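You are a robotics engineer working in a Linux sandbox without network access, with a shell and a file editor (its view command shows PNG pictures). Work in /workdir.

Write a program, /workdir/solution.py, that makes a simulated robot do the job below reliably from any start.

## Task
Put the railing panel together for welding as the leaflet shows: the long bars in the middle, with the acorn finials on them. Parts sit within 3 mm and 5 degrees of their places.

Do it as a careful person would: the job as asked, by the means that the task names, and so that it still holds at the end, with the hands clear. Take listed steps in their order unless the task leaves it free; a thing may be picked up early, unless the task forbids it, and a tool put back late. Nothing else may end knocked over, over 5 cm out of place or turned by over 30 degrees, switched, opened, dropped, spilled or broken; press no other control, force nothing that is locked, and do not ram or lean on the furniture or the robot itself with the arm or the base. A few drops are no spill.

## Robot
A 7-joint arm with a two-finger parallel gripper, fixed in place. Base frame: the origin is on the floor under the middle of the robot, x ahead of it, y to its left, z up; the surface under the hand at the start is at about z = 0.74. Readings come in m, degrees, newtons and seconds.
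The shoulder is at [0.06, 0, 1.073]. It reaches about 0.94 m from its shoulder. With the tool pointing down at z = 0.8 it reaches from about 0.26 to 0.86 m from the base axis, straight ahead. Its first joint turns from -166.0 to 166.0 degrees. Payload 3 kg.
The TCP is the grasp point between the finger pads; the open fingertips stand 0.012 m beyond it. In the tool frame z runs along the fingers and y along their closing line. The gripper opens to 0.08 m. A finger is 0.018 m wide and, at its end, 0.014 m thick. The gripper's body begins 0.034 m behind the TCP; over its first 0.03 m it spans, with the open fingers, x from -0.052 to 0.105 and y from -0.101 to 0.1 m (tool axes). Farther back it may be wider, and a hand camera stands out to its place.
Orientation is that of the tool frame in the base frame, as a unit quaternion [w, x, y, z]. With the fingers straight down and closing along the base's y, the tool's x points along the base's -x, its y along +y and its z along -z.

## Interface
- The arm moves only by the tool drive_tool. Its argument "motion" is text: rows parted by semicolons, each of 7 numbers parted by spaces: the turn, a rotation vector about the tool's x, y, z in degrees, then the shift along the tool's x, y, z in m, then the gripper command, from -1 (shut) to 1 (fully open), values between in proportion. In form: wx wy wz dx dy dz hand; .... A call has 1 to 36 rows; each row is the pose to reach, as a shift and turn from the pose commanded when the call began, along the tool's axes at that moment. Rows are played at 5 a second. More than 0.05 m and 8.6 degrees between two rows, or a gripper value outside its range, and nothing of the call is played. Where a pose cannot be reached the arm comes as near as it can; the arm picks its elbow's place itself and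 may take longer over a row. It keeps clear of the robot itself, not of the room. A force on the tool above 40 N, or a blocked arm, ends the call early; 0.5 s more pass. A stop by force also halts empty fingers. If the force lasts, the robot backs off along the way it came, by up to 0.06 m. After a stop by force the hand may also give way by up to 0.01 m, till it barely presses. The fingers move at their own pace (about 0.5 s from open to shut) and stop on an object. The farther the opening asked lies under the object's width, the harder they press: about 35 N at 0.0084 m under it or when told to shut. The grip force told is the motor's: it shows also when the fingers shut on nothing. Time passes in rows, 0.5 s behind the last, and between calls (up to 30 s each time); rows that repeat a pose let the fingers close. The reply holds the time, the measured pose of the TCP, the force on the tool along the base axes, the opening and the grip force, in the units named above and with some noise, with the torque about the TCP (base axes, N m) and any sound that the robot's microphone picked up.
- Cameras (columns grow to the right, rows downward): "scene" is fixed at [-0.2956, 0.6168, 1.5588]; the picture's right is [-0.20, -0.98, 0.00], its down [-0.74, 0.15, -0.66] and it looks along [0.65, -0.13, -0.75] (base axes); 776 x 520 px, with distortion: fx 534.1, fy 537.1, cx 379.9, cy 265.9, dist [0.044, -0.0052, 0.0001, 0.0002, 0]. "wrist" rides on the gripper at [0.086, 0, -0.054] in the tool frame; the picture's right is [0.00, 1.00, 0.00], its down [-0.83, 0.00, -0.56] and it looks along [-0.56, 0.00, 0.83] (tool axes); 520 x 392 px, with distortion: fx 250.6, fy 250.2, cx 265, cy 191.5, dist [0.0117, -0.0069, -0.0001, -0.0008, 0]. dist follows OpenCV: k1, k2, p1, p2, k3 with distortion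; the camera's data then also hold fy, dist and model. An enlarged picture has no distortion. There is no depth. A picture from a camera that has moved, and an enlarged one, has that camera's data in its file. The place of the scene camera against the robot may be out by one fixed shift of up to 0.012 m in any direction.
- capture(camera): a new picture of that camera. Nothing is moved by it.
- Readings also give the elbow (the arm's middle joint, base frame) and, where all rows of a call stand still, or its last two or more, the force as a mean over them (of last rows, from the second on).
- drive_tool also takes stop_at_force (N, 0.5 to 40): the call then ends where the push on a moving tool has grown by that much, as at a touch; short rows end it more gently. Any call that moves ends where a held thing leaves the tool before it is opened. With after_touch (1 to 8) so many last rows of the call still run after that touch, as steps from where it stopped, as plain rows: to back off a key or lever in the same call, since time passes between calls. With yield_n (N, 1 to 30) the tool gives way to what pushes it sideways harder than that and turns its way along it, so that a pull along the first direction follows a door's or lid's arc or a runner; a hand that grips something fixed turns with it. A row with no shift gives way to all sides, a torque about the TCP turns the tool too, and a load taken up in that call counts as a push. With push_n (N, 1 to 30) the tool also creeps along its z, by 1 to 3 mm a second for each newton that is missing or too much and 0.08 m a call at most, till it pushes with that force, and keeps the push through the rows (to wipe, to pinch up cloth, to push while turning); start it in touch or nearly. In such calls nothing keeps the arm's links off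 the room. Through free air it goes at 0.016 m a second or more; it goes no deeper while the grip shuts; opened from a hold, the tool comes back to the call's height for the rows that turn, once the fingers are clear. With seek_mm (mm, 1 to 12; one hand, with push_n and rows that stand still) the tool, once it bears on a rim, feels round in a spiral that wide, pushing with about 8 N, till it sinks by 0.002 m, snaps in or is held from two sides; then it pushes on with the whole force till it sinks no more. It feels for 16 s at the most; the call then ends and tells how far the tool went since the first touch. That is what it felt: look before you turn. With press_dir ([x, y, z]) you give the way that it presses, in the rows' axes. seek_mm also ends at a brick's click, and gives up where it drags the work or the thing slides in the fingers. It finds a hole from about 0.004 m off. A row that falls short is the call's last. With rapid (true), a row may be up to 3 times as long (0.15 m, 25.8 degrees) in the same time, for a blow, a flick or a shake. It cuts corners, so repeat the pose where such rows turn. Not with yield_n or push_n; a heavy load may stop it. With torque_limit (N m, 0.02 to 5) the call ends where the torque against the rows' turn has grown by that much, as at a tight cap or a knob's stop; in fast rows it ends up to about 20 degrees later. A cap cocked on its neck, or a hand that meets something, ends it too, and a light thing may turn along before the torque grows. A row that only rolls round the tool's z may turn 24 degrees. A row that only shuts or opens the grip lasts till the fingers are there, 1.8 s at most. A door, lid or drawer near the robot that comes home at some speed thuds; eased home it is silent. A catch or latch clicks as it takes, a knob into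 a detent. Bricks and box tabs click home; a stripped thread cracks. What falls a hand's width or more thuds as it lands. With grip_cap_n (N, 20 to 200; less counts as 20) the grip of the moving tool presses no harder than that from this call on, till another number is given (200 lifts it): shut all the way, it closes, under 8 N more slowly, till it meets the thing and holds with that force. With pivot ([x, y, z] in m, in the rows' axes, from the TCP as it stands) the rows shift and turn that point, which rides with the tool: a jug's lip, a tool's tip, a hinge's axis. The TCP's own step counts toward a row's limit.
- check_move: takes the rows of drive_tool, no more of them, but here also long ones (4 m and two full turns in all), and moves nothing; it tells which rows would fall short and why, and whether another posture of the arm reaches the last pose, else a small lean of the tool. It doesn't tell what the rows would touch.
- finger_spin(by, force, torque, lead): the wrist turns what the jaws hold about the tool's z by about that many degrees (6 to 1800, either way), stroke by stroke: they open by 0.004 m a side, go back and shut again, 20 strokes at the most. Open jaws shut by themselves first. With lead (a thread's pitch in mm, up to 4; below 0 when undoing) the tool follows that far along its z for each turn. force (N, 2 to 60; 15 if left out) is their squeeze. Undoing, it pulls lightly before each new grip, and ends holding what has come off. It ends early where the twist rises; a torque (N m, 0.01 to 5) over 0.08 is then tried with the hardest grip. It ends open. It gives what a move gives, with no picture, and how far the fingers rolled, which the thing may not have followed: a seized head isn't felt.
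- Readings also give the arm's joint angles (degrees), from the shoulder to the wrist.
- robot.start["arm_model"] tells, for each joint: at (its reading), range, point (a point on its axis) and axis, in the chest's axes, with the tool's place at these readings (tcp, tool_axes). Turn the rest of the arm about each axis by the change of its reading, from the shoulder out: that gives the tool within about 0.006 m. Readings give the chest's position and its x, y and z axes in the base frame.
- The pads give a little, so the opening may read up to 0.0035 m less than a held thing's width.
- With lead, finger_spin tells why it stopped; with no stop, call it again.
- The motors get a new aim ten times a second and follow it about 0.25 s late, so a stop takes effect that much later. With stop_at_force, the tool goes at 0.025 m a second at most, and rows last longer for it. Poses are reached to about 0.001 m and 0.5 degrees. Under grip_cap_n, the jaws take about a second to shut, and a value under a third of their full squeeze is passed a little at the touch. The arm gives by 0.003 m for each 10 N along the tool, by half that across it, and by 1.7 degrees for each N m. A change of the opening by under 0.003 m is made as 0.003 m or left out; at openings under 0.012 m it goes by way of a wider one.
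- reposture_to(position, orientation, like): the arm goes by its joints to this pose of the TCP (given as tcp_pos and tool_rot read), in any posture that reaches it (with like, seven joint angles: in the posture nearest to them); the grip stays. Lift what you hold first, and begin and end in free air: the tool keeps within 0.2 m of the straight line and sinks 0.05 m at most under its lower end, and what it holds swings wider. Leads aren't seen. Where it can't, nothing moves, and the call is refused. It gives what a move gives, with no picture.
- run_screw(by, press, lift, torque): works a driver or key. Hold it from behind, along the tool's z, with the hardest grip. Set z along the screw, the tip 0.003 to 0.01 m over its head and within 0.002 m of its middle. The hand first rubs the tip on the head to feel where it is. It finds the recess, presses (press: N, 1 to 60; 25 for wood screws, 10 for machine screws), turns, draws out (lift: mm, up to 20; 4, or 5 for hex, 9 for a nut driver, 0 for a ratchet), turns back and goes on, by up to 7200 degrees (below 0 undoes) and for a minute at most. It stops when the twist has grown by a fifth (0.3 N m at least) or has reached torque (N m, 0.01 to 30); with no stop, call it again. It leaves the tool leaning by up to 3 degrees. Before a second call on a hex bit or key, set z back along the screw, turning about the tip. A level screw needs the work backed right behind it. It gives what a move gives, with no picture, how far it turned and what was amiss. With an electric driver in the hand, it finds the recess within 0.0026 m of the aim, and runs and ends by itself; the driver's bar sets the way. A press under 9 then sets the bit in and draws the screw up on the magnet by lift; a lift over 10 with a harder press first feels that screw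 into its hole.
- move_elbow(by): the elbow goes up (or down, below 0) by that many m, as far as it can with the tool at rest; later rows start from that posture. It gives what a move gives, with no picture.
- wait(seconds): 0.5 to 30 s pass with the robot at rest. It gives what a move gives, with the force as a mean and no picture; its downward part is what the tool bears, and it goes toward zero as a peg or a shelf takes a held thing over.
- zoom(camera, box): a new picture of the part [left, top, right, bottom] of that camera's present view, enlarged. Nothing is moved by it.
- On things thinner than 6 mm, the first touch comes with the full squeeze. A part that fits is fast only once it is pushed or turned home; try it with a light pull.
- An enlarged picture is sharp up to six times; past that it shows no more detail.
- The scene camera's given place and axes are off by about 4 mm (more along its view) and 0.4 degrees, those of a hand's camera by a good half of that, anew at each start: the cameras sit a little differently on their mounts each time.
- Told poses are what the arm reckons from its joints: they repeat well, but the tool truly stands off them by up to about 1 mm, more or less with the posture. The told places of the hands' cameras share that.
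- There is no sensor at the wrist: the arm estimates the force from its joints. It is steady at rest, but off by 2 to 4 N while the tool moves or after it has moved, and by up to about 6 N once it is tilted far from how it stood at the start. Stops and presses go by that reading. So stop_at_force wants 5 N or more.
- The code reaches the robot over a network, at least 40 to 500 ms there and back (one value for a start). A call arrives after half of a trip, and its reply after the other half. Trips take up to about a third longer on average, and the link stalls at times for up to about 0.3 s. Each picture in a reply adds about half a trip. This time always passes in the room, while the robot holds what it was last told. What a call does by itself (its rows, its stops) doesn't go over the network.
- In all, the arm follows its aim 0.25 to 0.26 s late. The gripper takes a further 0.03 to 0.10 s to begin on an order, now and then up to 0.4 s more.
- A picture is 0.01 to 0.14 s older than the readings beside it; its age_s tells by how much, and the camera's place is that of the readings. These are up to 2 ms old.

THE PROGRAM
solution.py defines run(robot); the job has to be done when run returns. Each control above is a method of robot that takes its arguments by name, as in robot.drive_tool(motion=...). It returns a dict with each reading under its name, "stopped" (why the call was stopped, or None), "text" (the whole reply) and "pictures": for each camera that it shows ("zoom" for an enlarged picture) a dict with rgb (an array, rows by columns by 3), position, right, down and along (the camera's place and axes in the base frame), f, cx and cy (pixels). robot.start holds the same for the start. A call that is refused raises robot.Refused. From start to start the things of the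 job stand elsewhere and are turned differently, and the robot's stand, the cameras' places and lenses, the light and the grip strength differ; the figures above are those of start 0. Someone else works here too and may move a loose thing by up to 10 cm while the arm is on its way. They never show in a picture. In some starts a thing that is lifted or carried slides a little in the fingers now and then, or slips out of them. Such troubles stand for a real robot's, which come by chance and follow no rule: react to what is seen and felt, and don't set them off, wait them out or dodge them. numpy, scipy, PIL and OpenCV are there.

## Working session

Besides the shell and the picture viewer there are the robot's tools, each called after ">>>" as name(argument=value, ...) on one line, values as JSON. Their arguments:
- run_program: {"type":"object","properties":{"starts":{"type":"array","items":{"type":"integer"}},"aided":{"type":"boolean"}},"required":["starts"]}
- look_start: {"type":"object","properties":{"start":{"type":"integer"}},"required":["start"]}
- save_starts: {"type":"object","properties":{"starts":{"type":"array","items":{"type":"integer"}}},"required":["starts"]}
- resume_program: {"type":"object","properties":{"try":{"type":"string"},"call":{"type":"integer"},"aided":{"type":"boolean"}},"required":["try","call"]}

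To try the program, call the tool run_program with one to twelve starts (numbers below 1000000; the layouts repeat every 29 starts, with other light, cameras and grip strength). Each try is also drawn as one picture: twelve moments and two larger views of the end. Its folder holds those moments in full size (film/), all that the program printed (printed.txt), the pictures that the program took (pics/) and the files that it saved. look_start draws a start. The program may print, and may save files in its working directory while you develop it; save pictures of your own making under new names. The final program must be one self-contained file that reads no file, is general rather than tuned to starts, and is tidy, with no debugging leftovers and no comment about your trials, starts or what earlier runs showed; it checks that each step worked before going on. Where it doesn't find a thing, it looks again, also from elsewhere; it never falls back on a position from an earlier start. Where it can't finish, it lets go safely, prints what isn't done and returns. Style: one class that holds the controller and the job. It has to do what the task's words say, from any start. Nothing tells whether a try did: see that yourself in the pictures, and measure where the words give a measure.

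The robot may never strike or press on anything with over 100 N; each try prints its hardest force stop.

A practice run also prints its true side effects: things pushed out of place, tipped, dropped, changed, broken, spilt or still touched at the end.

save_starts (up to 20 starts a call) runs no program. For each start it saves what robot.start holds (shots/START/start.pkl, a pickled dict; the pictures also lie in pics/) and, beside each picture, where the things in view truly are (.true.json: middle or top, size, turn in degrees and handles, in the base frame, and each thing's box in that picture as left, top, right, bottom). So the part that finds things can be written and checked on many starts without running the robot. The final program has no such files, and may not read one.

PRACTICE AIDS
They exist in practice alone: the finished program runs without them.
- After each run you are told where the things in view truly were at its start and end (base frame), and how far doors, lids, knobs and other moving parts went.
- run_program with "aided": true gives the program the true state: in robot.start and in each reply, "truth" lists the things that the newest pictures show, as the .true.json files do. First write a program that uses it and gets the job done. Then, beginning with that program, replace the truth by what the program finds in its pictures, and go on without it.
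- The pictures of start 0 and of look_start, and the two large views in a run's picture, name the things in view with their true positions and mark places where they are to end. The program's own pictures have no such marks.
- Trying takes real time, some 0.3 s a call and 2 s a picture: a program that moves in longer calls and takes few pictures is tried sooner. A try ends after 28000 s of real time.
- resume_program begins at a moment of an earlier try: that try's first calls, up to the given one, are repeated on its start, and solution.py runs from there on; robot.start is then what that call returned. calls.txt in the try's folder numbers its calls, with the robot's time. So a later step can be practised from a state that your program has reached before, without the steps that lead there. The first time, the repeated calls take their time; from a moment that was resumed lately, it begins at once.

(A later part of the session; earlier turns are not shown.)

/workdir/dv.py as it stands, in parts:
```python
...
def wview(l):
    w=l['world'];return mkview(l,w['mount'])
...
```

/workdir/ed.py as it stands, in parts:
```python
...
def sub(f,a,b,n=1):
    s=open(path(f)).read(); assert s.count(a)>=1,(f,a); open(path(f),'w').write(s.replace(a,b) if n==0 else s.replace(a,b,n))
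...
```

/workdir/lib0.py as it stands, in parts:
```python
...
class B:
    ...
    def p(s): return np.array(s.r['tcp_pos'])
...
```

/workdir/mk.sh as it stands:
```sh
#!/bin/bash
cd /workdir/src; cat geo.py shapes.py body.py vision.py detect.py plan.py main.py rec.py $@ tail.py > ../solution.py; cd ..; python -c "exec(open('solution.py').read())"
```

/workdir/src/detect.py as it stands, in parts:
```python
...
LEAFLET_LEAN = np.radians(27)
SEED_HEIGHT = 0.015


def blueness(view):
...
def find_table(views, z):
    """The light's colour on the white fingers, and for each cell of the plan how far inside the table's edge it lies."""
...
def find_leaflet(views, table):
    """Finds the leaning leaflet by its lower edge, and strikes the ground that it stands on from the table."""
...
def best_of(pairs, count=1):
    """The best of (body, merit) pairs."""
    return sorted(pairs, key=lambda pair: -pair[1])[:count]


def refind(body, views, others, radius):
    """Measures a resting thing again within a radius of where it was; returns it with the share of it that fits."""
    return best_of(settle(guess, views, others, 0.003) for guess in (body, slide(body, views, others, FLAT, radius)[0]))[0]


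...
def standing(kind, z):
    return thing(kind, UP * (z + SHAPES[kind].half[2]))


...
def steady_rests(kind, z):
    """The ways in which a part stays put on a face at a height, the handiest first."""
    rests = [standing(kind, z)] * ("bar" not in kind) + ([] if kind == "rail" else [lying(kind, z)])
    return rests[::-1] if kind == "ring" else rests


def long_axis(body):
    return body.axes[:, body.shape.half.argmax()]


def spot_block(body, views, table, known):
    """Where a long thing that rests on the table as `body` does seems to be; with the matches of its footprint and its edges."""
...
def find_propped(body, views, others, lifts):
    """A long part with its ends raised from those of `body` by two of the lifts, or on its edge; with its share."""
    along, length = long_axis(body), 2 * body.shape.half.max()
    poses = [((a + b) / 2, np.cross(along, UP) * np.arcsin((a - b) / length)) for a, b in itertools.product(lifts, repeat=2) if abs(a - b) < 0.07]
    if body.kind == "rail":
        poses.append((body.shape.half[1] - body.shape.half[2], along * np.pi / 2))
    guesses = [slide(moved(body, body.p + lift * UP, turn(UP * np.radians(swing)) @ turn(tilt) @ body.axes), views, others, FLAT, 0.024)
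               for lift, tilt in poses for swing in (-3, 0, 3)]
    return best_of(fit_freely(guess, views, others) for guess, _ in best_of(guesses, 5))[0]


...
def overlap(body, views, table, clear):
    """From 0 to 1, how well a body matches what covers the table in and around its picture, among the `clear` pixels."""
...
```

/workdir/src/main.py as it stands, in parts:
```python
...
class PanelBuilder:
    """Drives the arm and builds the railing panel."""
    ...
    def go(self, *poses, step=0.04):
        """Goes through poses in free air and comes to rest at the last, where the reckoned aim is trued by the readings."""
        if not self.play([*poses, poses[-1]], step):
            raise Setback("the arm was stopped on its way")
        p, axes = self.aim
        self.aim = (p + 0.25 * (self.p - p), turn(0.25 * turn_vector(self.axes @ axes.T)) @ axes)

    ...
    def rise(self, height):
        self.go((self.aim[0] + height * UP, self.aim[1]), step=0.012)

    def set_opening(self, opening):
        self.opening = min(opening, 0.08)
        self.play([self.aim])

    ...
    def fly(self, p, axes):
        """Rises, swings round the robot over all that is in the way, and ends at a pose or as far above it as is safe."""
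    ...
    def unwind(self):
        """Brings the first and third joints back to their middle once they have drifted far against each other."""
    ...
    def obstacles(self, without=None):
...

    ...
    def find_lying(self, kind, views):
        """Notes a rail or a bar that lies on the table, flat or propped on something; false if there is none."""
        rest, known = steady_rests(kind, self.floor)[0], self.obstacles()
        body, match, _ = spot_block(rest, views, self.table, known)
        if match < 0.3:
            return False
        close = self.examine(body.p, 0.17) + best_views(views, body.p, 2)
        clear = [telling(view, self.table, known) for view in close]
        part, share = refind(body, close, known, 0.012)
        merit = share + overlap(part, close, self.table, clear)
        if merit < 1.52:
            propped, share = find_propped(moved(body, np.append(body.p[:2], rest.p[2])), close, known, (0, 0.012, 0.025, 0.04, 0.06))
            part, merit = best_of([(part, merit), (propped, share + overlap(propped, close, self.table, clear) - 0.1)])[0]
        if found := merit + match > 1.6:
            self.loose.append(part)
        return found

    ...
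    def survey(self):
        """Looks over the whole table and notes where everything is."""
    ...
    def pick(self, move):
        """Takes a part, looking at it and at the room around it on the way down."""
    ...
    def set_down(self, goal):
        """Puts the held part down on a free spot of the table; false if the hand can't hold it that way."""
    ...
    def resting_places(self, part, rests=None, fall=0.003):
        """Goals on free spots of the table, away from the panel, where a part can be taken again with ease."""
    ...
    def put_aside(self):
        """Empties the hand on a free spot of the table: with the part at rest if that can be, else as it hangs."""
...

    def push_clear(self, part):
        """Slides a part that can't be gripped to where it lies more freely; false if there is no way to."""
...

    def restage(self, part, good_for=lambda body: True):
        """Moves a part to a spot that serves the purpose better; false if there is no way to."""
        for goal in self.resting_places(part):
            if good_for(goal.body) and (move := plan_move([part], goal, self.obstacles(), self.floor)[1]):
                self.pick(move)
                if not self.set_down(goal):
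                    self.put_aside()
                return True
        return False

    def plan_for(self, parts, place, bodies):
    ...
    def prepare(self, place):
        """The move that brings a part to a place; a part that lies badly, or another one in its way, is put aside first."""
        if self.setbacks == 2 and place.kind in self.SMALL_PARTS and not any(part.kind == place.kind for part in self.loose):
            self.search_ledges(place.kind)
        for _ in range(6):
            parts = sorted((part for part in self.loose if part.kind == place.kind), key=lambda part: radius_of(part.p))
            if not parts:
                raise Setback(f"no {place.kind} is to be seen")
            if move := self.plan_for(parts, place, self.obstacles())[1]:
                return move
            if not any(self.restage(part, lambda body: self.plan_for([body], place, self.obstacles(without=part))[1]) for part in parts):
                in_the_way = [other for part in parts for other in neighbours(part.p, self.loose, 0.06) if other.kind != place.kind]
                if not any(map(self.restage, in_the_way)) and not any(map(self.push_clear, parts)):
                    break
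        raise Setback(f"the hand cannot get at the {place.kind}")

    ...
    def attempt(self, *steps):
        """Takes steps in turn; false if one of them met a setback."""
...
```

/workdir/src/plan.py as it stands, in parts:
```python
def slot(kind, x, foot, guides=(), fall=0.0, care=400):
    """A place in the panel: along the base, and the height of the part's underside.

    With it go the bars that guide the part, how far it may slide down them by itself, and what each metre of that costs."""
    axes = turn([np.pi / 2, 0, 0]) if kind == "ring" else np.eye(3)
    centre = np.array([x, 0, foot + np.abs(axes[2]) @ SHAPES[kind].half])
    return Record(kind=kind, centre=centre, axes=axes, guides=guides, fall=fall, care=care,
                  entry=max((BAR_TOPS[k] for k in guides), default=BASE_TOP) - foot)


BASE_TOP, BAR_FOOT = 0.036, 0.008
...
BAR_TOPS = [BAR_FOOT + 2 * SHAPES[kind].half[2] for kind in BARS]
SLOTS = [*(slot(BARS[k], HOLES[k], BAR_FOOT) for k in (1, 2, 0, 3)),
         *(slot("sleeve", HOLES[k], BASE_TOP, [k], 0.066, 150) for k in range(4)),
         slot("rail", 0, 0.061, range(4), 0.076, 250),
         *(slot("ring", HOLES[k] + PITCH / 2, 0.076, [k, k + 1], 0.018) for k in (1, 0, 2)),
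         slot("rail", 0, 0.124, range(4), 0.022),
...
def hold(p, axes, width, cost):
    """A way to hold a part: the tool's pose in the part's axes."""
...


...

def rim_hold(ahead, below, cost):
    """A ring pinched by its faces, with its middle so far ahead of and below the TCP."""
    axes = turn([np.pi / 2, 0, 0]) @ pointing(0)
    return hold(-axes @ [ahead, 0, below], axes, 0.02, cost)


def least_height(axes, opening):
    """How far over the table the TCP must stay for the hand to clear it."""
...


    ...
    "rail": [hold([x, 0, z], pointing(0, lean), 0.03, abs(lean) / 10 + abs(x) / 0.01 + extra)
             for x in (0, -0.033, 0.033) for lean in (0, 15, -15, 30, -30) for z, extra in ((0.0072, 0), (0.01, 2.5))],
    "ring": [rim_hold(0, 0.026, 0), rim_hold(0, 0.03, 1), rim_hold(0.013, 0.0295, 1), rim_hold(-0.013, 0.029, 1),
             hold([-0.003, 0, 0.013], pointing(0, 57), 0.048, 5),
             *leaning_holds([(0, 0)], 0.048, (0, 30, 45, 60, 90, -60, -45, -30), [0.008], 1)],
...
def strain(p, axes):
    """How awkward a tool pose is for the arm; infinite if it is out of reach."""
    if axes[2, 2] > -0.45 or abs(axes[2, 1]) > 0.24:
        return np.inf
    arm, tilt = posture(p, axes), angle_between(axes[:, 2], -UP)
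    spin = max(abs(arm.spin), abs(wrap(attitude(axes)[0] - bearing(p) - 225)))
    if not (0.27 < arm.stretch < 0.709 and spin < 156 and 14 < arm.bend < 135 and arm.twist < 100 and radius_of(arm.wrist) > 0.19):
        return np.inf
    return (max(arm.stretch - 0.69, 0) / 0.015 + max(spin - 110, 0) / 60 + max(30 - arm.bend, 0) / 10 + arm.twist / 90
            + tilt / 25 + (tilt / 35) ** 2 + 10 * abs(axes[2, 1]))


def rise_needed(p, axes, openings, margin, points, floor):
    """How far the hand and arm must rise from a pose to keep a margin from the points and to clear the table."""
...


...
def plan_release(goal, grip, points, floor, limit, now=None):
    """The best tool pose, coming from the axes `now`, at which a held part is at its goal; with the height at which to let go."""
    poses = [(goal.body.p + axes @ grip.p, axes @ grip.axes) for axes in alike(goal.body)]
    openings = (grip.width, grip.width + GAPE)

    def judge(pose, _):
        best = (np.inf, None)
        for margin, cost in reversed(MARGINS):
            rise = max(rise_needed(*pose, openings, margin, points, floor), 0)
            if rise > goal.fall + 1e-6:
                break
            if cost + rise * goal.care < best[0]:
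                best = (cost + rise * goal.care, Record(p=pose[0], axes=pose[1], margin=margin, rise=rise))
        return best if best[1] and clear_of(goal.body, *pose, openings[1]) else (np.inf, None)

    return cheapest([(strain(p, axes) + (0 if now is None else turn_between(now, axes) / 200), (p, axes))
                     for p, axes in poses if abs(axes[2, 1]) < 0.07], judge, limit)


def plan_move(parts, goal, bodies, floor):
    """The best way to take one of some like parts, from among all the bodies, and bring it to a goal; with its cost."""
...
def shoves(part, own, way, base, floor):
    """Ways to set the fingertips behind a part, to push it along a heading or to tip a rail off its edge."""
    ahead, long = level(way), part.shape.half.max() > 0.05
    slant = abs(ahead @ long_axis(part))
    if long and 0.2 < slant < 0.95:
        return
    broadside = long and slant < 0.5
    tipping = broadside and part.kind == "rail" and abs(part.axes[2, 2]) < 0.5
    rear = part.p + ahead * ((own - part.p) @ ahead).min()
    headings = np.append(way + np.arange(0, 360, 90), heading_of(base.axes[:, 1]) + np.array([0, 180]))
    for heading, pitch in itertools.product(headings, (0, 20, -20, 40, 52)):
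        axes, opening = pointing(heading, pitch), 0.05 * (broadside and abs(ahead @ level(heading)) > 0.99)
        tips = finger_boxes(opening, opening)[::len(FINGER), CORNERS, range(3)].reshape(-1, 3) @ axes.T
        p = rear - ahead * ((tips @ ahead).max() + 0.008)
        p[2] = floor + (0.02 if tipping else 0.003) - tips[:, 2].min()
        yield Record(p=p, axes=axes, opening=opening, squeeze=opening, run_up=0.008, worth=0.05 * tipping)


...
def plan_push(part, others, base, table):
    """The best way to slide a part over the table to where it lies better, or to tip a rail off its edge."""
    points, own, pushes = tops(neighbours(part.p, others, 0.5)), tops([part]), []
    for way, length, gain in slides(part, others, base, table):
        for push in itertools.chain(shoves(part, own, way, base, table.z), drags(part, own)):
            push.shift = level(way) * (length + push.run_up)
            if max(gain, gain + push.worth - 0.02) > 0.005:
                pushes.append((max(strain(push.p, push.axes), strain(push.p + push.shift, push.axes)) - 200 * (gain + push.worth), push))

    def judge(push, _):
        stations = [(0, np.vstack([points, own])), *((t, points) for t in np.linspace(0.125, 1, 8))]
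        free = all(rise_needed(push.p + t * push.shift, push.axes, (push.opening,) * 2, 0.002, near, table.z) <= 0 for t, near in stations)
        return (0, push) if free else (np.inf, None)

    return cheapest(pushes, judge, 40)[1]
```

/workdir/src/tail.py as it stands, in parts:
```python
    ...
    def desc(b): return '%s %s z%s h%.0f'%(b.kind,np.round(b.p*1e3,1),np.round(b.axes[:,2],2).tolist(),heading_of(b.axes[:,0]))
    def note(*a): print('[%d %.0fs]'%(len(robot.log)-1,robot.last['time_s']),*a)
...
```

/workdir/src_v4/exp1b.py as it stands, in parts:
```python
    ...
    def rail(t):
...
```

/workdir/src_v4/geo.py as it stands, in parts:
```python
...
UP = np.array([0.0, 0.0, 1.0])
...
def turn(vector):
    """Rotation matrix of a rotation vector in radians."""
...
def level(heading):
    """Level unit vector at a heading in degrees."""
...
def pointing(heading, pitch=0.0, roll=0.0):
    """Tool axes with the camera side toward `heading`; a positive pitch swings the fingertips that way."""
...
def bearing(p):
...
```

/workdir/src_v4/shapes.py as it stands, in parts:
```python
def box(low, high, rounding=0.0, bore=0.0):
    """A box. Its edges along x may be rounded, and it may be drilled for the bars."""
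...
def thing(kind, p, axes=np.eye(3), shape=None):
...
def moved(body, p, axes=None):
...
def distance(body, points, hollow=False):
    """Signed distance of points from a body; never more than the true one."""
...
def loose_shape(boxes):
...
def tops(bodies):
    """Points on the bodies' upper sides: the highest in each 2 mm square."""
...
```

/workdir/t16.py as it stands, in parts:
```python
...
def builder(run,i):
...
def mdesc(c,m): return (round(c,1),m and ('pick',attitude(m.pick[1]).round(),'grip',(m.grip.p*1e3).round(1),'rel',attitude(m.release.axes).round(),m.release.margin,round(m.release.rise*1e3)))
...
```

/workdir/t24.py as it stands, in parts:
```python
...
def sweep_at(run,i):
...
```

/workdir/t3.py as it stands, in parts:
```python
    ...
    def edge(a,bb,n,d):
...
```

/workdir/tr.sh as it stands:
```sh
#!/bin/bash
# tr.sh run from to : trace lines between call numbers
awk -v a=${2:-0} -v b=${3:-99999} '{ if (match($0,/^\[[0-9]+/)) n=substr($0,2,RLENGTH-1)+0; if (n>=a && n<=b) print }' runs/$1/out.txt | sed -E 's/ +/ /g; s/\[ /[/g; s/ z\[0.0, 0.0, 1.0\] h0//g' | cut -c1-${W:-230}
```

```bash
cd /workdir && grep -h "pick rail" runs/01[12]_*/out.txt | sed -E 's/ +/ /g' | sed -E 's/.*att/att/' | awk '{print}' | cut -c1-110 | sort | uniq -c | sort -rn | head -40; W=200 ./tr.sh 012_start64 255 300 | head -20
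```

```text
      3 att [177.1 0. -0. ] grip [33. 0. 7.2] rel [176.2 0. -0. ] 0.012 0
      2 att [177.1 0. -0. ] grip [33. 0. 7.2] rel [176.1 0. -0. ] 0.012 0
      1 att [71.5 0. -0. ] grip [0. 0. 7.2] rel [229.4 0. -0. ] 0.003 0.071
      1 att [266.8 0. -0. ] grip [0. 0. 7.2] rel [214.4 0. -0. ] 0.003 0.071
      1 att [246.9 -15. -0. ] grip [33. 0. 10.] rel [ 46.8 -15. -0. ] 0.003 0.016
      1 att [240.7 0. -0. ] grip [0. 0. 7.2] rel [-52.9 0. -0. ] 0.003 0.071
      1 att [238.9 0. -0. ] grip [0. 0. 7.2] rel [-52.9 0. -0. ] 0.003 0.071
      1 att [234.1 -15. -0. ] grip [-33. 0. 10.] rel [234.4 -15. -0. ] 0.003 0.016
      1 att [233.9 0. -0. ] grip [0. 0. 7.2] rel [223.8 0. -0. ] 0.003 0.071
      1 att [230.3 0. -0. ] grip [ 0. 0. 10.] rel [-53.5 0. -0. ] 0.003 0.068
      1 att [228.5 0. -0. ] grip [0. 0. 7.2] rel [242.8 0. -0. ] 0.003 0.071
      1 att [224.5 15. -0. ] grip [ 0. 0. 10.] rel [183.9 15. -0. ] 0.012 0
      1 att [223.9 0. -0. ] grip [33. 0. 7.2] rel [-23.7 0. -0. ] 0.012 0
      1 att [220.4 15. -0. ] grip [-33. 0. 10.] rel [-22.5 15. -0. ] 0.012 0
      1 att [217.2 0. -0. ] grip [-33. 0. 10.] rel [-38. 0. -0.] 0.003 0.015
      1 att [216.5 17.9 3.9] grip [0. 0. 7.2] rel [-38. 0. -0.] 0.003 0.008
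      1 att [205.6 30. -0. ] grip [-33. 0. 10.] rel [-41.2 30. -0. ] 0.012 0
      1 att [183.8 15. -0. ] grip [-33. 0. 10.] rel [223.9 15. -0. ] 0.003 0.016
      1 att [182.8 0. -0. ] grip [0. 0. 7.2] rel [-89.8 0. -0. ] 0.003 0.071
      1 att [180. 0. -0.] grip [0. 0. 7.2] rel [199.7 0. -0. ] 0.003 0.071
      1 att [177.1 0. -0. ] grip [33. 0. 7.2] rel [-3.9 0. -0. ] 0.012 0
      1 att [176.2 0. -0. ] grip [0. 0. 7.2] rel [-89.7 0. -0. ] 0.003 0.071
      1 att [175.3 15. -0. ] grip [-33. 0. 10.] rel [214.4 15. -0. ] 0.003 0.016
      1 att [135.8 0. -0. ] grip [-33. 0. 7.2] rel [49.5 0. -0. ] 0.0015 0.017
      1 att [126. 15. -0.] grip [ 0. 0. 10.] rel [-16.7 15. -0. ] 0.012 0
      1 att [-46.7 0. -0. ] grip [0. 0. 7.2] rel [-53.4 0. -0. ] 0.003 0.008
      1 att [-41.2 15. -0. ] grip [-33. 0. 10.] rel [242.6 15. -0. ] 0.003 0.016
      1 att [-36.3 15. -0. ] grip [-33. 0. 10.] rel [242.5 15. -0. ] 0.003 0.016
      1 att [-23.7 0. -0. ] grip [0. 0. 7.2] rel [234.4 0. -0. ] 0.003 0.071
      1 att [-22.5 0. -0. ] grip [0. 0. 7.2] rel [227. 0. -0.] 0.003 0.071
      1 att [-16.7 0. -0. ] grip [ 0. 0. 10.] rel [-38.1 0. -0. ] 0.003 0.068
      1 att [-16.7 0. -0. ] grip [ 0. 0. 10.] rel [-38. 0. -0.] 0.003 0.005
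[255 579s] feel True [0.6 0.4 -0. ] [2.1, -3.1, 1.1]
[261 588s] misfit sleeve 0.19 [0.62, 0.62] [0.1 -0.1 0.6] [-0.2 -0.1 -0. ]
[261 588s] ===== rail 0.0
[261 588s] pick rail [349.1 257.9 747.4] z[0.0, 0.0, 1.0] h126 att [126. 15. -0.] grip [0. 0. 10.] rel [-16.7 15. -0. ] 0.012 0
[267 603s] feel True [0.4 -0.1 0.1] [-0.3, -0.4, 1.1]
[268 604s] STOP stopped in row 1: the force on the tool passed its limit at 40 N (the readings are from after the stop); the commanded pose is now the measured one [16.8, 22.2, 24.7, 152.3, 42.1, 8.7,
[269 606s] gripped 0.03 [0.86, 0.86, 0.74, 0.74]
[269 606s] set down rail [203.9 478.8 747.4] z[0.0, 0.0, 1.0] h163
[273 617s] load [0.7 -0. 1.1] [-0.2 -0.8 0. ] True 0.74
[276 624s] feel True [0.3 0.2 0.5] [-1.2, 0.6, -1.0]
[278 627s] pick rail [203.9 478.8 747.4] z[0.0, 0.0, 1.0] h163 att [-16.7 0. -0. ] grip [0. 0. 10.] rel [-38.1 0. -0. ] 0.003 0.068
[283 636s] feel True [-0.3 0.4 -0.1] [1.0, -0.6, 0.7]
[285 639s] gripped 0.03 [0.89, 0.89, 0.86, 0.86]
[287 644s] base [0.2 -0.2 -0.2] -0.00 tips [0.4 1. 0. ] [0.85, 0.04, 0.71, 0.75, 0.76]
[289 648s] load [-0.1 -0.2 -0.1] [-0. -0.7 -0. ] True 0.76
[289 648s] release [-38.2 0.7 0. ] 0.003 0.0686
[291 654s] feel True [0.4 0.4 0.3] [0.1, -0.2, -2.0]
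[292 654s] load [-0.5 0.2 -1.2] [0.1 -2. -0.1] True 0.8
[295 661s] base [0.2 -0.1 0.2] 0.02 tips [-1. -0.2 0. ] [0.8, 0.65, 0.72, 0.65, 0.76]
[297 665s] load [0.2 -0.4 1.2] [-0.1 2. 0. ] True 0.76
```

```bash
cd /workdir && cp -r src src_v5 && cat ed.py && cat > e1.py <<'E'
from ed import *
sub('plan','[k, k + 1], 0.018)','[k, k + 1], 0.036, 100)')
sub('plan','''    "ring": [rim_hold(0, 0.026, 0), rim_hold(0, 0.03, 1), rim_hold(0.013, 0.0295, 1), rim_hold(-0.013, 0.029, 1),
''','''    "ring": [rim_hold(0, 0.019, 0), rim_hold(0, 0.024, 2), rim_hold(0, 0.03, 7),
''')
sub('plan','''def rim_hold(ahead, below, cost):
    """A ring pinched by its faces, with its middle so far ahead of and below the TCP."""
    axes = turn([np.pi / 2, 0, 0]) @ pointing(0)
    return hold(-axes @ [ahead, 0, below], axes, 0.02, cost)
''','''def face_hold(height, width, cost):
    """A hold by the faces of a part that stands on its edge, at a height over its middle."""
    return hold([0, height, 0], ON_EDGE.T @ pointing(0), width, cost)
''')
sub('plan','rim_hold(0, 0.019, 0), rim_hold(0, 0.024, 2), rim_hold(0, 0.03, 7),','face_hold(0.019, 0.02, 0), face_hold(0.024, 0.02, 2), face_hold(0.03, 0.02, 7),')
sub('plan','''for z, extra in ((0.0072, 0), (0.01, 2.5))],''','''for z, extra in ((0.0072, 0), (0.01, 2.5))]
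            + [face_hold(0.017, 0.015, 0)],''')
sub('plan','axes = turn([np.pi / 2, 0, 0]) if kind == "ring"','axes = ON_EDGE if kind == "ring"')
sub('plan','abs(axes[2, 1]) > 0.24','abs(axes[2, 1]) > 0.62')
sub('plan','if abs(axes[2, 1]) < 0.07], judge, limit)','if abs(axes[2, 1]) < 0.07 or goal.body.kind == "rail"], judge, limit)')
sub('plan','''to push it along a heading or to tip a rail off its edge."""''','''to push it along a heading."""''')
sub('plan','''    tipping = broadside and part.kind == "rail" and abs(part.axes[2, 2]) < 0.5
''','')
sub('plan','(0.02 if tipping else 0.003)','0.003')
sub('plan','worth=0.05 * tipping','worth=0.0')
sub('plan','''            if max(gain, gain + push.worth - 0.02) > 0.005:
''','''            if gain > 0.005:
''')
sub('plan','to where it lies better, or to tip a rail off its edge.','to where it lies better.')
sub('detect','''SEED_HEIGHT = 0.015
''','''SEED_HEIGHT = 0.015
ON_EDGE = turn([np.pi / 2, 0, 0])
''')
sub('detect','''def long_axis(body):''','''def rolled(rail, angle):
    """A rail that lies flat, rolled about its length by an angle in degrees and again resting on the same face."""
    axes, skin = rail.axes @ turn([np.radians(angle), 0, 0]), rail.shape.skin
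    return moved(rail, rail.p + UP * ((skin @ rail.axes[2]).min() - (skin @ axes[2]).min()), axes)


def long_axis(body):''')
sub('detect','''    if body.kind == "rail":
        poses.append((body.shape.half[1] - body.shape.half[2], along * np.pi / 2))
''','')
sub('detect',', or on its edge; with its share','; with its share')
sub('detect','abs(a - b) < 0.07]','abs(a - b) < 0.085]')
sub('main','''        part, share = refind(body, close, known, 0.012)
        merit = share + overlap(part, close, self.table, clear)
        if merit < 1.52:
            propped, share = find_propped(moved(body, np.append(body.p[:2], rest.p[2])), close, known, (0, 0.012, 0.025, 0.04, 0.06))
            part, merit = best_of([(part, merit), (propped, share + overlap(propped, close, self.table, clear) - 0.1)])[0]
''','''        flat = moved(body, np.append(body.p[:2], rest.p[2]))

        def rated(part, share, doubt=0.0):
            return part, share + overlap(part, close, self.table, clear) - doubt

        guesses = [body, rolled(flat, 90)] if kind == "rail" else [body]
        part, merit = best_of(rated(*refind(guess, close, known, 0.012)) for guess in guesses)[0]
        if merit < 1.52:
            propped = find_propped(flat, close, known, (0, 0.012, 0.025, 0.04, 0.06, 0.08))
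            part, merit = best_of([(part, merit), rated(*propped, 0.1)])[0]
''')
sub('main','''    def restage(self, part, good_for=lambda body: True):
        """Moves a part to a spot that serves the purpose better; false if there is no way to."""
        for goal in self.resting_places(part):
            if good_for(goal.body) and (move := plan_move([part], goal, self.obstacles(), self.floor)[1]):
                self.pick(move)
                if not self.set_down(goal):
                    self.put_aside()
                return True
        return False
''','''    def carry(self, part, goals):
        """Moves a part to the first of some goals on the table that the hand can bring it to; false if there is none."""
        for goal in goals:
            if move := plan_move([part], goal, self.obstacles(), self.floor)[1]:
                self.pick(move)
                if not self.set_down(goal):
                    self.put_aside()
                return True
        return False

    def restage(self, part, good_for=lambda body: True):
        """Moves a part to a spot that serves the purpose better; false if there is no way to.

        A rail that stands on its edge is let go so far atilt that it falls flat."""
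        if part.kind != "rail" or abs(part.axes[2, 2]) > 0.5:
            return self.carry(part, (goal for goal in self.resting_places(part) if good_for(goal.body)))
        if carried := self.carry(part, self.resting_places(part, [rolled(standing("rail", self.floor), 55)], 0.015)):
            self.survey()
        return carried
''')
E
python e1.py && ./mk.sh && cat t25.py t24.py vt.py | head -80
```

```text
import re
def path(f): return '/workdir/src/'+f+('' if f.endswith('.py') else '.py')
def sub(f,a,b,n=1):
    s=open(path(f)).read(); assert s.count(a)>=1,(f,a); open(path(f),'w').write(s.replace(a,b) if n==0 else s.replace(a,b,n))
def swap(f,name,new,indent=None):
    """replace a def or method by new text"""
    s=open(path(f)).read()
    indent='    ' if '\n    def '+name+'(' in s and '\ndef '+name+'(' not in s else ''
    a=s.index('\n'+indent+'def '+name+'(')+1
    m=re.search(r'\n\n'+(indent+r'(def |# )' if indent else r'\n\S'),s[a:])
    b=a+m.start()+1 if m else len(s)
    if not new: b+=1 if indent else 2
    open(path(f),'w').write(s[:a]+new.lstrip('\n')+s[b:])
from t16 import *
from t24 import sweep_at
def close(run,i,kinds=PanelBuilder.SMALL_PARTS,sw=None):
    L=load('runs/'+run);ids=[j for j in range(i-3,i+1) if L[j]['name']=='zoom'];V=[wview(L[j]) for j in ids]
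    B=builder(run,ids[0]);known=B.obstacles();ims=[]
    for seed in strange_places(V,B.table,known):
        if taken(seed,known): continue
        t=time.time();part,merit=identify(seed,V,B.table,known,kinds);print(run,i,seed*1e3,desc(part),round(merit,2),round(time.time()-t,1))
        if merit>.5: known=known+[part]
    return [draw(v,known[len(B.obstacles()):],known,k=1) for v in V]
if __name__=='__main__':
    ims=[]
    for a in sys.argv[1:]:
        r,i=a.split(':');ims+=close(r,int(i))
    mont(ims,'v/a.png',4,480)
from t16 import *
def sweep_at(run,i):
    L=load('runs/'+run)
    while L[i]['tag']!='sweep': i+=1
    j=i
    while L[j]['tag'] in('sweep','unwind'): j+=1
    V=[wview(l) for l in L[i:j] if l['name']=='zoom'];B=builder(run,j)
    B.table=find_table(V,B.floor);find_leaflet(V,B.table)
    return B,V
if __name__=='__main__':
    ims=[]
    for run,i in (('010_start30',584),('010_start32',543),('010_start30',395)):
        B,V=sweep_at(run,i)
        field=np.maximum(plan(V,B.table,B.obstacles(),[covered(v,B.table) for v in V],B.table.z+SEED_HEIGHT),0)*2
        k=np.hypot(*np.mgrid[-10:11,-10:11])*CELL;k=np.exp(-((k-0.0228)/0.002)**2);k/=k.sum()
        ring=cv2.filter2D(field,-1,k.astype(np.float32));blob=cv2.GaussianBlur(field,(0,0),0.007/CELL)
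        for nm,f in (('ring',ring),('blob',blob)):
            pk=np.flatnonzero((f>0.12)&(f==cv2.dilate(f,np.ones((9,9)))));print(run,nm,[((cell_place(p,0)[:2]*1e3).round().tolist(),round(float(f.ravel()[p]),2)) for p in pk[np.argsort(-f.ravel()[pk])] if radius_of(cell_place(p,0))<.93][:9])
        im=np.dstack([(B.table.inset>0)*.3,field,field])*255
        ims.append(cv2.resize(im[300:720,400:720][::-1].astype(np.uint8),None,fx=1.6,fy=1.6,interpolation=cv2.INTER_NEAREST))
    mont(ims,'v/a.png',3)
import sys
for f in ('geo','shapes','body','vision','detect','plan'): exec(open(f'/workdir/src/{f}.py').read())
from logs import *; from mont import mont
from lib0 import rot_of
NAMES={'railing base':'base','short round bar':'short bar','long round bar':'long bar','spacer sleeve':'sleeve','ball finial':'ball finial','acorn finial':'acorn finial','drilled rail':'rail','tube ring':'ring'}
def from_truth(t):
    k=NAMES[t['name']];p=np.array(t['centre']);R=turn(UP*np.radians(t['yaw']))
    if k=='ring': R=R@turn([np.pi/2,0,0])
    if k=='base': p[2]=0.74
    if k in('sleeve','ball finial','acorn finial','rail') and p[2]<0.77: p[2]=0.74+SHAPES[k].half[2]
    return thing(k,p,R)
def mkview(l,cal=np.zeros(6)):
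    return wrist_view(pic(l),cal,np.array(l['tcp']),rot_of({'tool_rot':l['rot']}),l['width'])
def draw(v,bodies,others=(),k=2,im=None,col=(0,255,0)):
    if im is None:
        im=v.rgb[:,:,::-1].copy();im[v.usable<.5]=im[v.usable<.5]*[1,1,.6];im=cv2.resize(im,None,fx=k,fy=k,interpolation=cv2.INTER_CUBIC)
    for b in bodies:
        P,N=outline(b,v,[o for o in others if o is not b])
        for u in project(v,P)[0]:
            if abs(u).max()<3000: cv2.circle(im,tuple(((u+.5)*k*16-8).astype(int)),14,col,-1,cv2.LINE_AA,4)
    return im
X_,Y_=np.eye(3)[:2]
import pickle,time
np.set_printoptions(precision=2,suppress=True,linewidth=180)
CAL=pickle.load(open('/workdir/cal.pkl','rb'))
def survey_views(st,tags=('survey',),cal=True):
    L=load(f'runs/007_start{st}')
    T={}
    for l in L:
        for t in l['reply'].get('truth',[]): T[(t['name'],tuple(np.round(t['centre'],2)))]=t
    return [mkview(l,CAL[st][0] if cal else np.zeros(6)) for l in L if l['pics'] and l['tag'] in tags],[from_truth(t) for t in T.values()]
def onplane(v,u,z):
    d=v.axes@[*((np.array(u)-v.centre)/v.f),1];return v.eye+d*(z-v.eye[2])/d[2]
```

```bash
cd /workdir && cat > t41.py <<'E'
from t24 import *
def lying_at(run,i,kind='rail'):
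    """replay find_lying of the survey that starts at call i"""
    B,V=sweep_at(run,i);L=B.L
    while L[i]['tag']!='sweep': i+=1
    j=i
    while L[j]['tag']!='find_lying' and j<i+45: j+=1
    if L[j]['tag']!='find_lying':
        body,match,_=spot_block(steady_rests(kind,B.floor)[0],V,B.table,B.obstacles());print('no close look',desc(body),match);return B,None
    close=[wview(l) for l in L[j:j+5] if l['name']=='zoom' and l['tag']=='find_lying'][:2]
    B=builder(run,j);B.table=find_table(V,B.floor);find_leaflet(V,B.table)
    B.examine=lambda *a:list(close);t=time.time()
    r=B.find_lying(kind,V);print(run,i,r and desc(B.loose[-1]),round(time.time()-t))
    return B,close
if __name__=='__main__':
    for i in (302,520,1440,1540):
        B,c=lying_at('012_start69',i)
    part=B.loose[-1];t=time.time()
    for goal in B.resting_places(part,[rolled(standing('rail',B.floor),55)],0.015):
        print(desc(goal.body),mdesc(*plan_move([part],goal,B.obstacles(),B.floor)),round(time.time()-t))
E
python t41.py; grep -n "DROP\|Setback\|lying\|survey" runs/012_start64/out.txt | cut -c1-150 | head -40
```

```text
012_start69 305 rail [681.4  42.7 754.9] z[0.16, -0.99, 0.0] h9 30
012_start69 526 rail [685.8  21.7 754.9] z[0.21, -0.98, 0.0] h12 32
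012_start69 1448 rail [694.3 -49.6 754.9] z[0.08, -1.0, 0.0] h5 32
012_start69 1549 rail [693.3 -31.9 754.9] z[0.08, -1.0, 0.0] h5 34
rail [649.2 -30.  756.5] z[0.82, -0.04, 0.57] h87 (inf, None) 0
rail [649.2 -30.  756.5] z[-0.82, 0.04, 0.57] h-93 (np.float64(11.7), ('pick', array([185.,   0.,   0.]), 'grip', array([ 0., 17.,  0.]), 'rel', array([267.,  -0., -35.]), 0.012, 3)) 1
rail [549.9 427.2 756.5] z[0.06, 0.82, 0.57] h176 (inf, None) 1
rail [737.3  60.3 756.5] z[0.63, -0.53, 0.57] h50 (inf, None) 2
rail [737.3  60.3 756.5] z[-0.63, 0.53, 0.57] h-130 (np.float64(20.4), ('pick', array([185.,   0.,   0.]), 'grip', array([ 0., 17.,  0.]), 'rel', array([230.,   0., -35.]), 0.0015, 6)) 2
rail [549.9 427.2 756.5] z[-0.06, -0.82, 0.57] h-4 (np.float64(11.9), ('pick', array([185.,   0.,   0.]), 'grip', array([ 0., 17.,  0.]), 'rel', array([ -4.,  -0., -35.]), 0.012, 3)) 3
rail [ 643.4 -349.3  756.5] z[-0.42, -0.7, 0.57] h-31 (np.float64(13.9), ('pick', array([185.,   0.,   0.]), 'grip', array([ 0., 17.,  0.]), 'rel', array([149.,   0.,  35.]), 0.006, 3)) 3
rail [ 643.4 -349.3  756.5] z[0.42, 0.7, 0.57] h149 (np.float64(28.5), ('pick', array([185.,   0.,   0.]), 'grip', array([ 0., 17.,  0.]), 'rel', array([149.,  -0., -35.]), 0.0015, 15)) 4
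2:[33 85s] lying rail rail [349.1 257.9 747.4] z[0.0, 0.0, 1.0] h126 [0.8, 0.84, 0.84]
3:[37 96s] lying rail rail [718.4 195.3 747.4] z[0.0, 0.0, 1.0] h37 [0.83, 0.76, 0.76]
15:[81 192s] survey cpu 42 missing {} ['leaflet', 'tray', 'rack'] base [513.9 297.9 740.2] z[0.0, 0.0, 1.0] h142
127:[336 749s] DROP ring line_up [637.9 332.8 913.3]
128:Setback: the ring slipped out of the fingers.
131:[359 811s] survey cpu 118 missing {} ['leaflet', 'tray', 'rack'] base [513.5 297.7 739.8] z[0.0, 0.0, 1.0] h142
155:[407 924s] DROP rail line_up [685.1 314.7 965.7]
156:Setback: the rail slipped out of the fingers.
157:[429 982s] lying rail False [0.38, 0.27, 0.24, 0.25, 0.24, 0.21, 0.27, 0.27, 0.26, 0.29, 0.3, 0.29, 0.3]
167:[465 1100s] survey cpu 186 missing {'rail': 1} ['leaflet', 'tray', 'rack', [705.0, 312.0], [741.0, 324.0]] base [514.  297.7 739.7] z[0.0, 0.0, 1.
203:Setback: the ring does not go in.
207:[552 1305s] lying rail rail [642.  313.8 792.8] z[0.23, 0.29, 0.93] h31 [0.51, 0.39, 0.39, 0.64, 0.87, 0.87, 0.87, 0.47, 0.5, 0.47, 0.76, 0.43, 0.
209:[556 1335s] survey cpu 230 missing {} ['leaflet', 'tray', 'rack'] base [513.5 297.7 739.7] z[0.0, 0.0, 1.0] h142
239:Setback: the ring does not go in.
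243:[626 1487s] lying rail rail [644.  321.7 791.3] z[0.23, 0.27, 0.93] h34 [0.45, 0.32, 0.32, 0.85, 0.9, 0.9, 0.9, 0.4, 0.46, 0.35, 0.35, 0.4, 0.41]
245:[630 1515s] survey cpu 262 missing {} ['leaflet', 'tray', 'rack'] base [514.  297.6 739.7] z[0.0, 0.0, 1.0] h142
275:Setback: the ring does not go in.
280:[701 1667s] survey cpu 275 missing {} ['leaflet', 'tray', 'rack'] base [513.3 297.8 739.8] z[0.0, 0.0, 1.0] h142
310:Setback: the ring does not go in.
314:[774 1827s] lying rail False [0.26, 0.23, 0.22, 0.36, 0.37, 0.33, 0.35, 0.35, 0.36, 0.31, 0.3, 0.31, 0.3]
318:[786 1871s] survey cpu 314 missing {'rail': 1} ['leaflet', 'tray', 'rack', [702.0, 366.0], [735.0, 387.0]] base [513.7 297.9 739.7] z[0.0, 0.0, 1.
348:Setback: the ring does not go in.
352:[857 2033s] lying rail rail [702.8 369.6 766.9] z[0.22, 0.25, 0.94] h36 [0.38, 0.32, 0.32, 0.68, 0.68, 0.68, 0.68, 0.68, 0.68, 0.65, 0.68, 0.68, 0
353:[857 2033s] survey cpu 343 missing {} ['leaflet', 'tray', 'rack'] base [513.5 297.8 739.7] z[0.0, 0.0, 1.0] h142
383:Setback: the ring does not go in.
387:[927 2203s] lying rail rail [660.3 342.2 786.2] z[0.21, 0.23, 0.95] h35 [0.52, 0.31, 0.3, 0.9, 0.91, 0.9, 0.91, 0.91, 0.9, 0.9, 0.91, 0.68, 0.9]
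390:[935 2233s] survey cpu 371 missing {} ['leaflet', 'tray', 'rack'] base [513.8 297.5 739.7] z[0.0, 0.0, 1.0] h142
425:Setback: the hand has no room to set the rail in.
430:[1021 2416s] survey cpu 392 missing {} ['leaflet', 'tray', 'rack'] base [513.3 297.6 739.9] z[0.0, 0.0, 1.0] h142
444:Setback: the ball finial is not where it was.
447:[1070 2522s] survey cpu 403 missing {} ['leaflet', 'tray', 'rack'] base [513.5 297.3 739.7] z[0.0, 0.0, 1.0] h142
462:[1100 2586s] DROP ball finial line_up [467.9 518.2 864.5]
463:Setback: the ball finial slipped out of the fingers.
465:[1119 2633s] survey cpu 414 missing {} ['leaflet', 'tray', 'rack'] base [513.6 297.6 739.8] z[0.0, 0.0, 1.0] h142
473:Setback: the hand has no room to set the ball finial in.
479:[1161 2726s] survey cpu 424 missing {} ['leaflet', 'tray', 'rack'] base [513.7 297.6 739.9] z[0.0, 0.0, 1.0] h142
```

```bash
cd /workdir && cat t20.py
```

```text
exec(open('vt.py').read())
import sys,json
def world(st):
    T=json.load(open(f'shots/{st}/pics/000_scene.true.json'))['things'];T=[from_truth(t) for t in T if t['name'] in NAMES]
    base=[t for t in T if t.kind=='base'][0];bars=[t for t in T if 'bar' in t.kind]
    return base,[t for t in T if t is not base and 'bar' not in t.kind]
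if __name__=='__main__':
  for st in map(int,sys.argv[1:]):
    base,loose=world(st);fix=[base];print('start',st,'rel %.0f'%((heading_of(base.axes[:,0])-bearing(base.p))%180))
    for s in SLOTS:
        seat=thing(s.kind,base.p+base.axes@s.centre,base.axes@s.axes)
        goal=Record(body=seat,fall=max(s.fall-.004,0),care=s.care)
        c=[b for b in loose if b.kind==s.kind]
        if c and s.kind in('sleeve','rail'):
            t=time.time()
            cost,m=plan_move(c,goal,fix+loose,.74);b=m.part if m else c[0]
            print('  %-7s rho %.2f cost %.1f t %.1f'%(s.kind,radius_of(b.p),cost,time.time()-t),*((attitude(m.pick[1]).round(),'tw %.0f'%posture(*m.pick).twist,(attitude(m.release.axes)-[heading_of(base.axes[:,0]),0,0]).round(),'tw %.0f'%posture(m.release.p,m.release.axes).twist,'m',m.release.margin,'rise %.3f'%m.release.rise,m.grip.p*1e3) if m else ()))
            loose=[o for o in loose if o is not b]
        elif c: loose=[o for o in loose if o is not c[0]]
        fix.append(seat)
```

```bash
cd /workdir && W=170 ./tr.sh 012_start64 935 1000 | cut -c1-170 | head -42; W=170 ./tr.sh 012_start64 1119 1140 | head -12
```

```text
[935 2233s] study [195.2 450.1 763.9] ['ring [193.2 443.7 763.9] z[-0.96, 0.29, 0.0] h163'] [0.78]
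[935 2233s] survey cpu 371 missing {} ['leaflet', 'tray', 'rack'] base [513.8 297.5 739.7] z[0.0, 0.0, 1.0] h142
 ball 308 773; ball 254 551; acorn 522 496; rail 660 342; acorn 358 567; ring 193 444
[935 2233s] ===== ring -0.066
[935 2233s] pick ring [193.2 443.7 763.9] z[-0.96, 0.29, 0.0] h163 att [252.9 10. -0. ] grip [-13. -29.5 0. ] rel [142. 5. -0.] 0.003 0.003
[941 2246s] feel True [0.1 0.3 0.3] [-0.5, -2.5, 0.9]
[943 2249s] gripped 0.0199 [0.9, 0.9, 0.89, 0.89]
[947 2257s] load [-2. 0.3 3.6] [0. 0.5 0. ] True 0.91
[947 2257s] base [-0.1 0.1 -0.4] -0.04 tips [0. 0. 0.] [0.68, 0.0, 0.61]
[947 2257s] release [142. 4.5 -0. ] 0.003 0
[949 2266s] feel False [0.2 0.3 2.3] [-0.2, -2.2, 1.9]
[955 2277s] misfit ring 0.86 [0.36, 0.59] [2.5 0.1 0.6] [0. -0. 0.]
[955 2277s] ===== rail 0.0
[955 2277s] pick rail [660.3 342.2 786.2] z[0.21, 0.23, 0.95] h35 att [216.5 17.9 3.9] grip [0. 0. 7.2] rel [-38. 0. -0.] 0.003 0.008
[961 2289s] feel True [-0.1 0.5 -0. ] [0.8, -2.3, 0.8]
[963 2292s] gripped 0.03 [0.86, 0.87, 0.82, 0.82]
[965 2298s] base [-0.3 0. 0.5] -0.00 tips [-0.9 -0.6 0. ] [0.76, 0.68, 0.56, 0.66, 0.0]
[967 2301s] load [-0.3 -0. 0.3] [0.2 -1. 0. ] True 0.65
[967 2301s] release [142. 1. -0.2] 0.003 0.0082
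[969 2306s] feel False [0.5 0.5 57. ] [-0.6, -2.1, -0.2]
[970 2306s] load [-0.3 -0.1 0.6] [0.1 -0.1 0. ] True 0.72
[973 2312s] base [-0. 0.1 0.2] 0.00 tips [1.1 0.9 0. ] [0.84, 0.58, 0.69, 0.73, 0.47]
[975 2316s] load [-0.8 -0.2 -0.2] [0.1 0.1 0. ] True 0.66
[975 2316s] release [142.1 1. -0.4] 0.003 0.0077
[977 2322s] feel True [-0.3 0.1 0.3] [0.0, -1.8, -2.0]
[978 2322s] load [0.5 0.2 1.6] [-0. -3.8 -0. ] True 0.77
[981 2328s] base [-0.3 -0. -0. ] 0.00 tips [-0.6 -0.2 0. ] [0.77, 0.55, 0.62, 0.75, 0.65]
[983 2333s] load [0.2 0.3 -1.6] [-0.1 -1.3 0. ] True 0.76
[983 2333s] release [142.1 6.1 -0.3] 0.0015 0.0126
[985 2339s] feel True [0.2 0.1 0.4] [-0.5, -1.3, -1.8]
[986 2339s] load [-0.3 -0. 0.3] [-0.5 -7.6 0.1] True 0.66
[989 2345s] base [0.6 -0.1 -0. ] -0.02 tips [1.1 0.3 0. ] [0.81, 0.55, 0.76, 0.73, 0.66]
[991 2349s] load [-0.3 -0.5 0.1] [-0. 0.4 -0. ] True 0.69
[991 2349s] release [142.3 13.3 0.2] 0.0015 0.0214
[993 2354s] feel False [0.9 -0.3 42.6] [-0.7, -2.3, -1.0]
[994 2354s] load [0.6 0.1 -0.6] [0.3 -0.2 -0.1] True 0.77
Setback: the hand has no room to set the rail in.
[996 2357s] set down rail [204. 478.8 747.4] z[0.0, 0.0, 1.0] h163
[1000 2368s] load [0. 0.2 0.7] [-0.1 -0.8 0. ] True 0.74
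[1119 2633s] study [402. 540. 754.9] ['ball finial [407.2 542.5 753.3] z[-0.91, -0.41, 0.06] h-156'] [0.66]
[1119 2633s] survey cpu 414 missing {} ['leaflet', 'tray', 'rack'] base [513.6 297.6 739.8] z[0.0, 0.0, 1.0] h142
 acorn 522 496; acorn 358 568; ball (toppled) 407 543
[1119 2633s] ===== ball finial 0.099
[1119 2633s] pick ball finial [407.2 542.5 753.3] z[-0.91, -0.41, 0.06] h-156 att [6.3 26.5 0. ] grip [6.1 -0. -2. ] rel [52. -60. -0.] 0.012 0
[1125 2647s] feel True [0.2 0.4 -0.5] [-1.6, -2.2, 0.0]
[1127 2650s] gripped 0.0234 [0.67, 0.67, 0.57, 0.57]
[1131 2659s] base [-0.2 0.2 -0.1] 0.01 tips [0.7 0.7 0. ] [0.62, 0.58]
[1136 2667s] load [-3.4 0.6 -2.5] [-0.4 8. 0.1] True 0.75
Setback: the hand has no room to set the ball finial in.
[1137 2671s] set down ball finial [257.9 523.9 763.4] z[0.0, 0.0, 1.0] h159
[1137 2671s] set down ball finial [195. 450.2 753.3] z[-0.96, 0.29, 0.06] h163
```

```bash
cd /workdir && cat > e2.py <<'E'
from ed import *
sub('plan','0.036, 100)','0.036, 200)')
sub('plan','''SLOTS = [''','''OVER_BASE = loose_shape([box([-0.13, -0.018, BASE_TOP], [0.13, 0.018, 0.25])])
SLOTS = [''')
sub('main','''        for _ in range(6):
            parts = sorted(''','''        for part in [part for part in self.loose if distance(thing("room", self.base.p, self.base.axes, OVER_BASE), tops([part])).min() < 0]:
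            if any(part is other for other in self.loose) and not self.restage(part):
                self.push_clear(part)
        for _ in range(6):
            parts = sorted(''')
E
python e2.py; sed -i "s/s.kind in('sleeve','rail')/s.kind in('ring',)/" t20.py; ls shots; python t20.py 0 3 5 8 2>&1 | cut -c1-200
```

```text
0
1
10
11
12
13
14
2
3
4
5
6
7
8
9
start 0 rel 99
Traceback (most recent call last):
  File "/workdir/t20.py", line 17, in <module>
    print('  %-7s rho %.2f cost %.1f t %.1f'%(s.kind,radius_of(b.p),cost,time.time()-t),*((attitude(m.pick[1]).round(),'tw %.0f'%posture(*m.pick).twist,(attitude(m.release.axes)-[heading_of(base.axes[
                                                                                                                                 ~~~~~~~^^^^^^^^^
TypeError: posture() takes 2 positional arguments but 3 were given
```

```bash
cd /workdir && sed -i "s/posture(\*m.pick)/posture(*m.pick[:2])/" t20.py; python t20.py 0 3 5 8 11 13 2>&1 | cut -c1-200
```

```text
start 0 rel 99
  ring    rho 0.63 cost 8.0 t 0.2 [-82.   0.  -0.] tw 0 [-180.    0.    0.] tw 0 m 0.003 rise 0.027 [ 0. 19.  0.]
start 3 rel 98
  ring    rho 0.45 cost 9.8 t 0.3 [-66. -20.   0.] tw 46 [ 0.  0. -0.] tw 0 m 0.003 rise 0.027 [ 0. 19.  0.]
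start 5 rel 72
  ring    rho 0.37 cost 11.3 t 0.3 [-2. 30. -0.] tw 87 [-180.    0.    0.] tw 0 m 0.003 rise 0.027 [ 0. 19.  0.]
start 8 rel 24
  ring    rho 0.77 cost 8.0 t 0.2 [188.   0.  -0.] tw 0 [180.   0.   0.] tw 0 m 0.003 rise 0.027 [ 0. 19.  0.]
start 11 rel 97
  ring    rho 0.57 cost 8.5 t 0.2 [119.   5.  -0.] tw 0 [ 0. -0. -0.] tw 0 m 0.003 rise 0.027 [ 0. 19.  0.]
start 13 rel 106
  ring    rho 0.74 cost 8.6 t 0.2 [178.  -0.  -0.] tw 0 [180.   0.   0.] tw 0 m 0.003 rise 0.027 [ 0. 19.  0.]
```

```bash
cd /workdir && cat > src/exp4.py <<'E'


def job(robot):
    """dev: gets a rail on its edge, then lays it flat"""
    B=PanelBuilder(robot);B.survey();tipped=0
    for n in range(9):
        try:
            rails=[p for p in B.loose if p.kind=='rail']
            if edge:=[p for p in rails if abs(p.axes[2,2])<0.5]:
                r=B.restage(edge[0]);tipped+=1
                print('The tip',r,[round(p.axes[2,2],2) for p in B.loose if p.kind=='rail'])
                if tipped>1: break
                continue
            for part,goal in ((p,g) for p in rails for g in B.resting_places(p) if abs(g.body.axes[:,0]@level(bearing(g.body.p)))<0.1):
                if move:=plan_move([part],goal,B.obstacles(),B.floor)[1]: break
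            B.unwind();B.pick(move)
            p,axes=move.release.p,move.release.axes
            B.fly(p+0.15*UP,axes)
            out=level(bearing(p));roll=(60,70,65)[n%3]
            axes=max((axes@turn([np.radians(s*roll),0,0]) for s in (1,-1)),key=lambda a:a[:,2]@out)
            p=np.append(p[:2],B.floor+least_height(axes,0.08)+0.01)+0.03*out
            up=rise_needed(p,axes,(0.03,0.08),0.01,tops(B.obstacles()),B.floor);note('rise',up)
            B.go((p+0.12*UP,axes),(p+max(up,0)*UP,axes));B.load=None;B.set_opening(0.08)
            B.go((B.aim[0]-0.04*axes[:,2],axes));B.rise(0.1);B.survey()
        except Setback as e:
            note('setback',e);B.attempt(B.clear_hand,B.survey)
E
./mk.sh exp4.py
```

```text
(no output)
```

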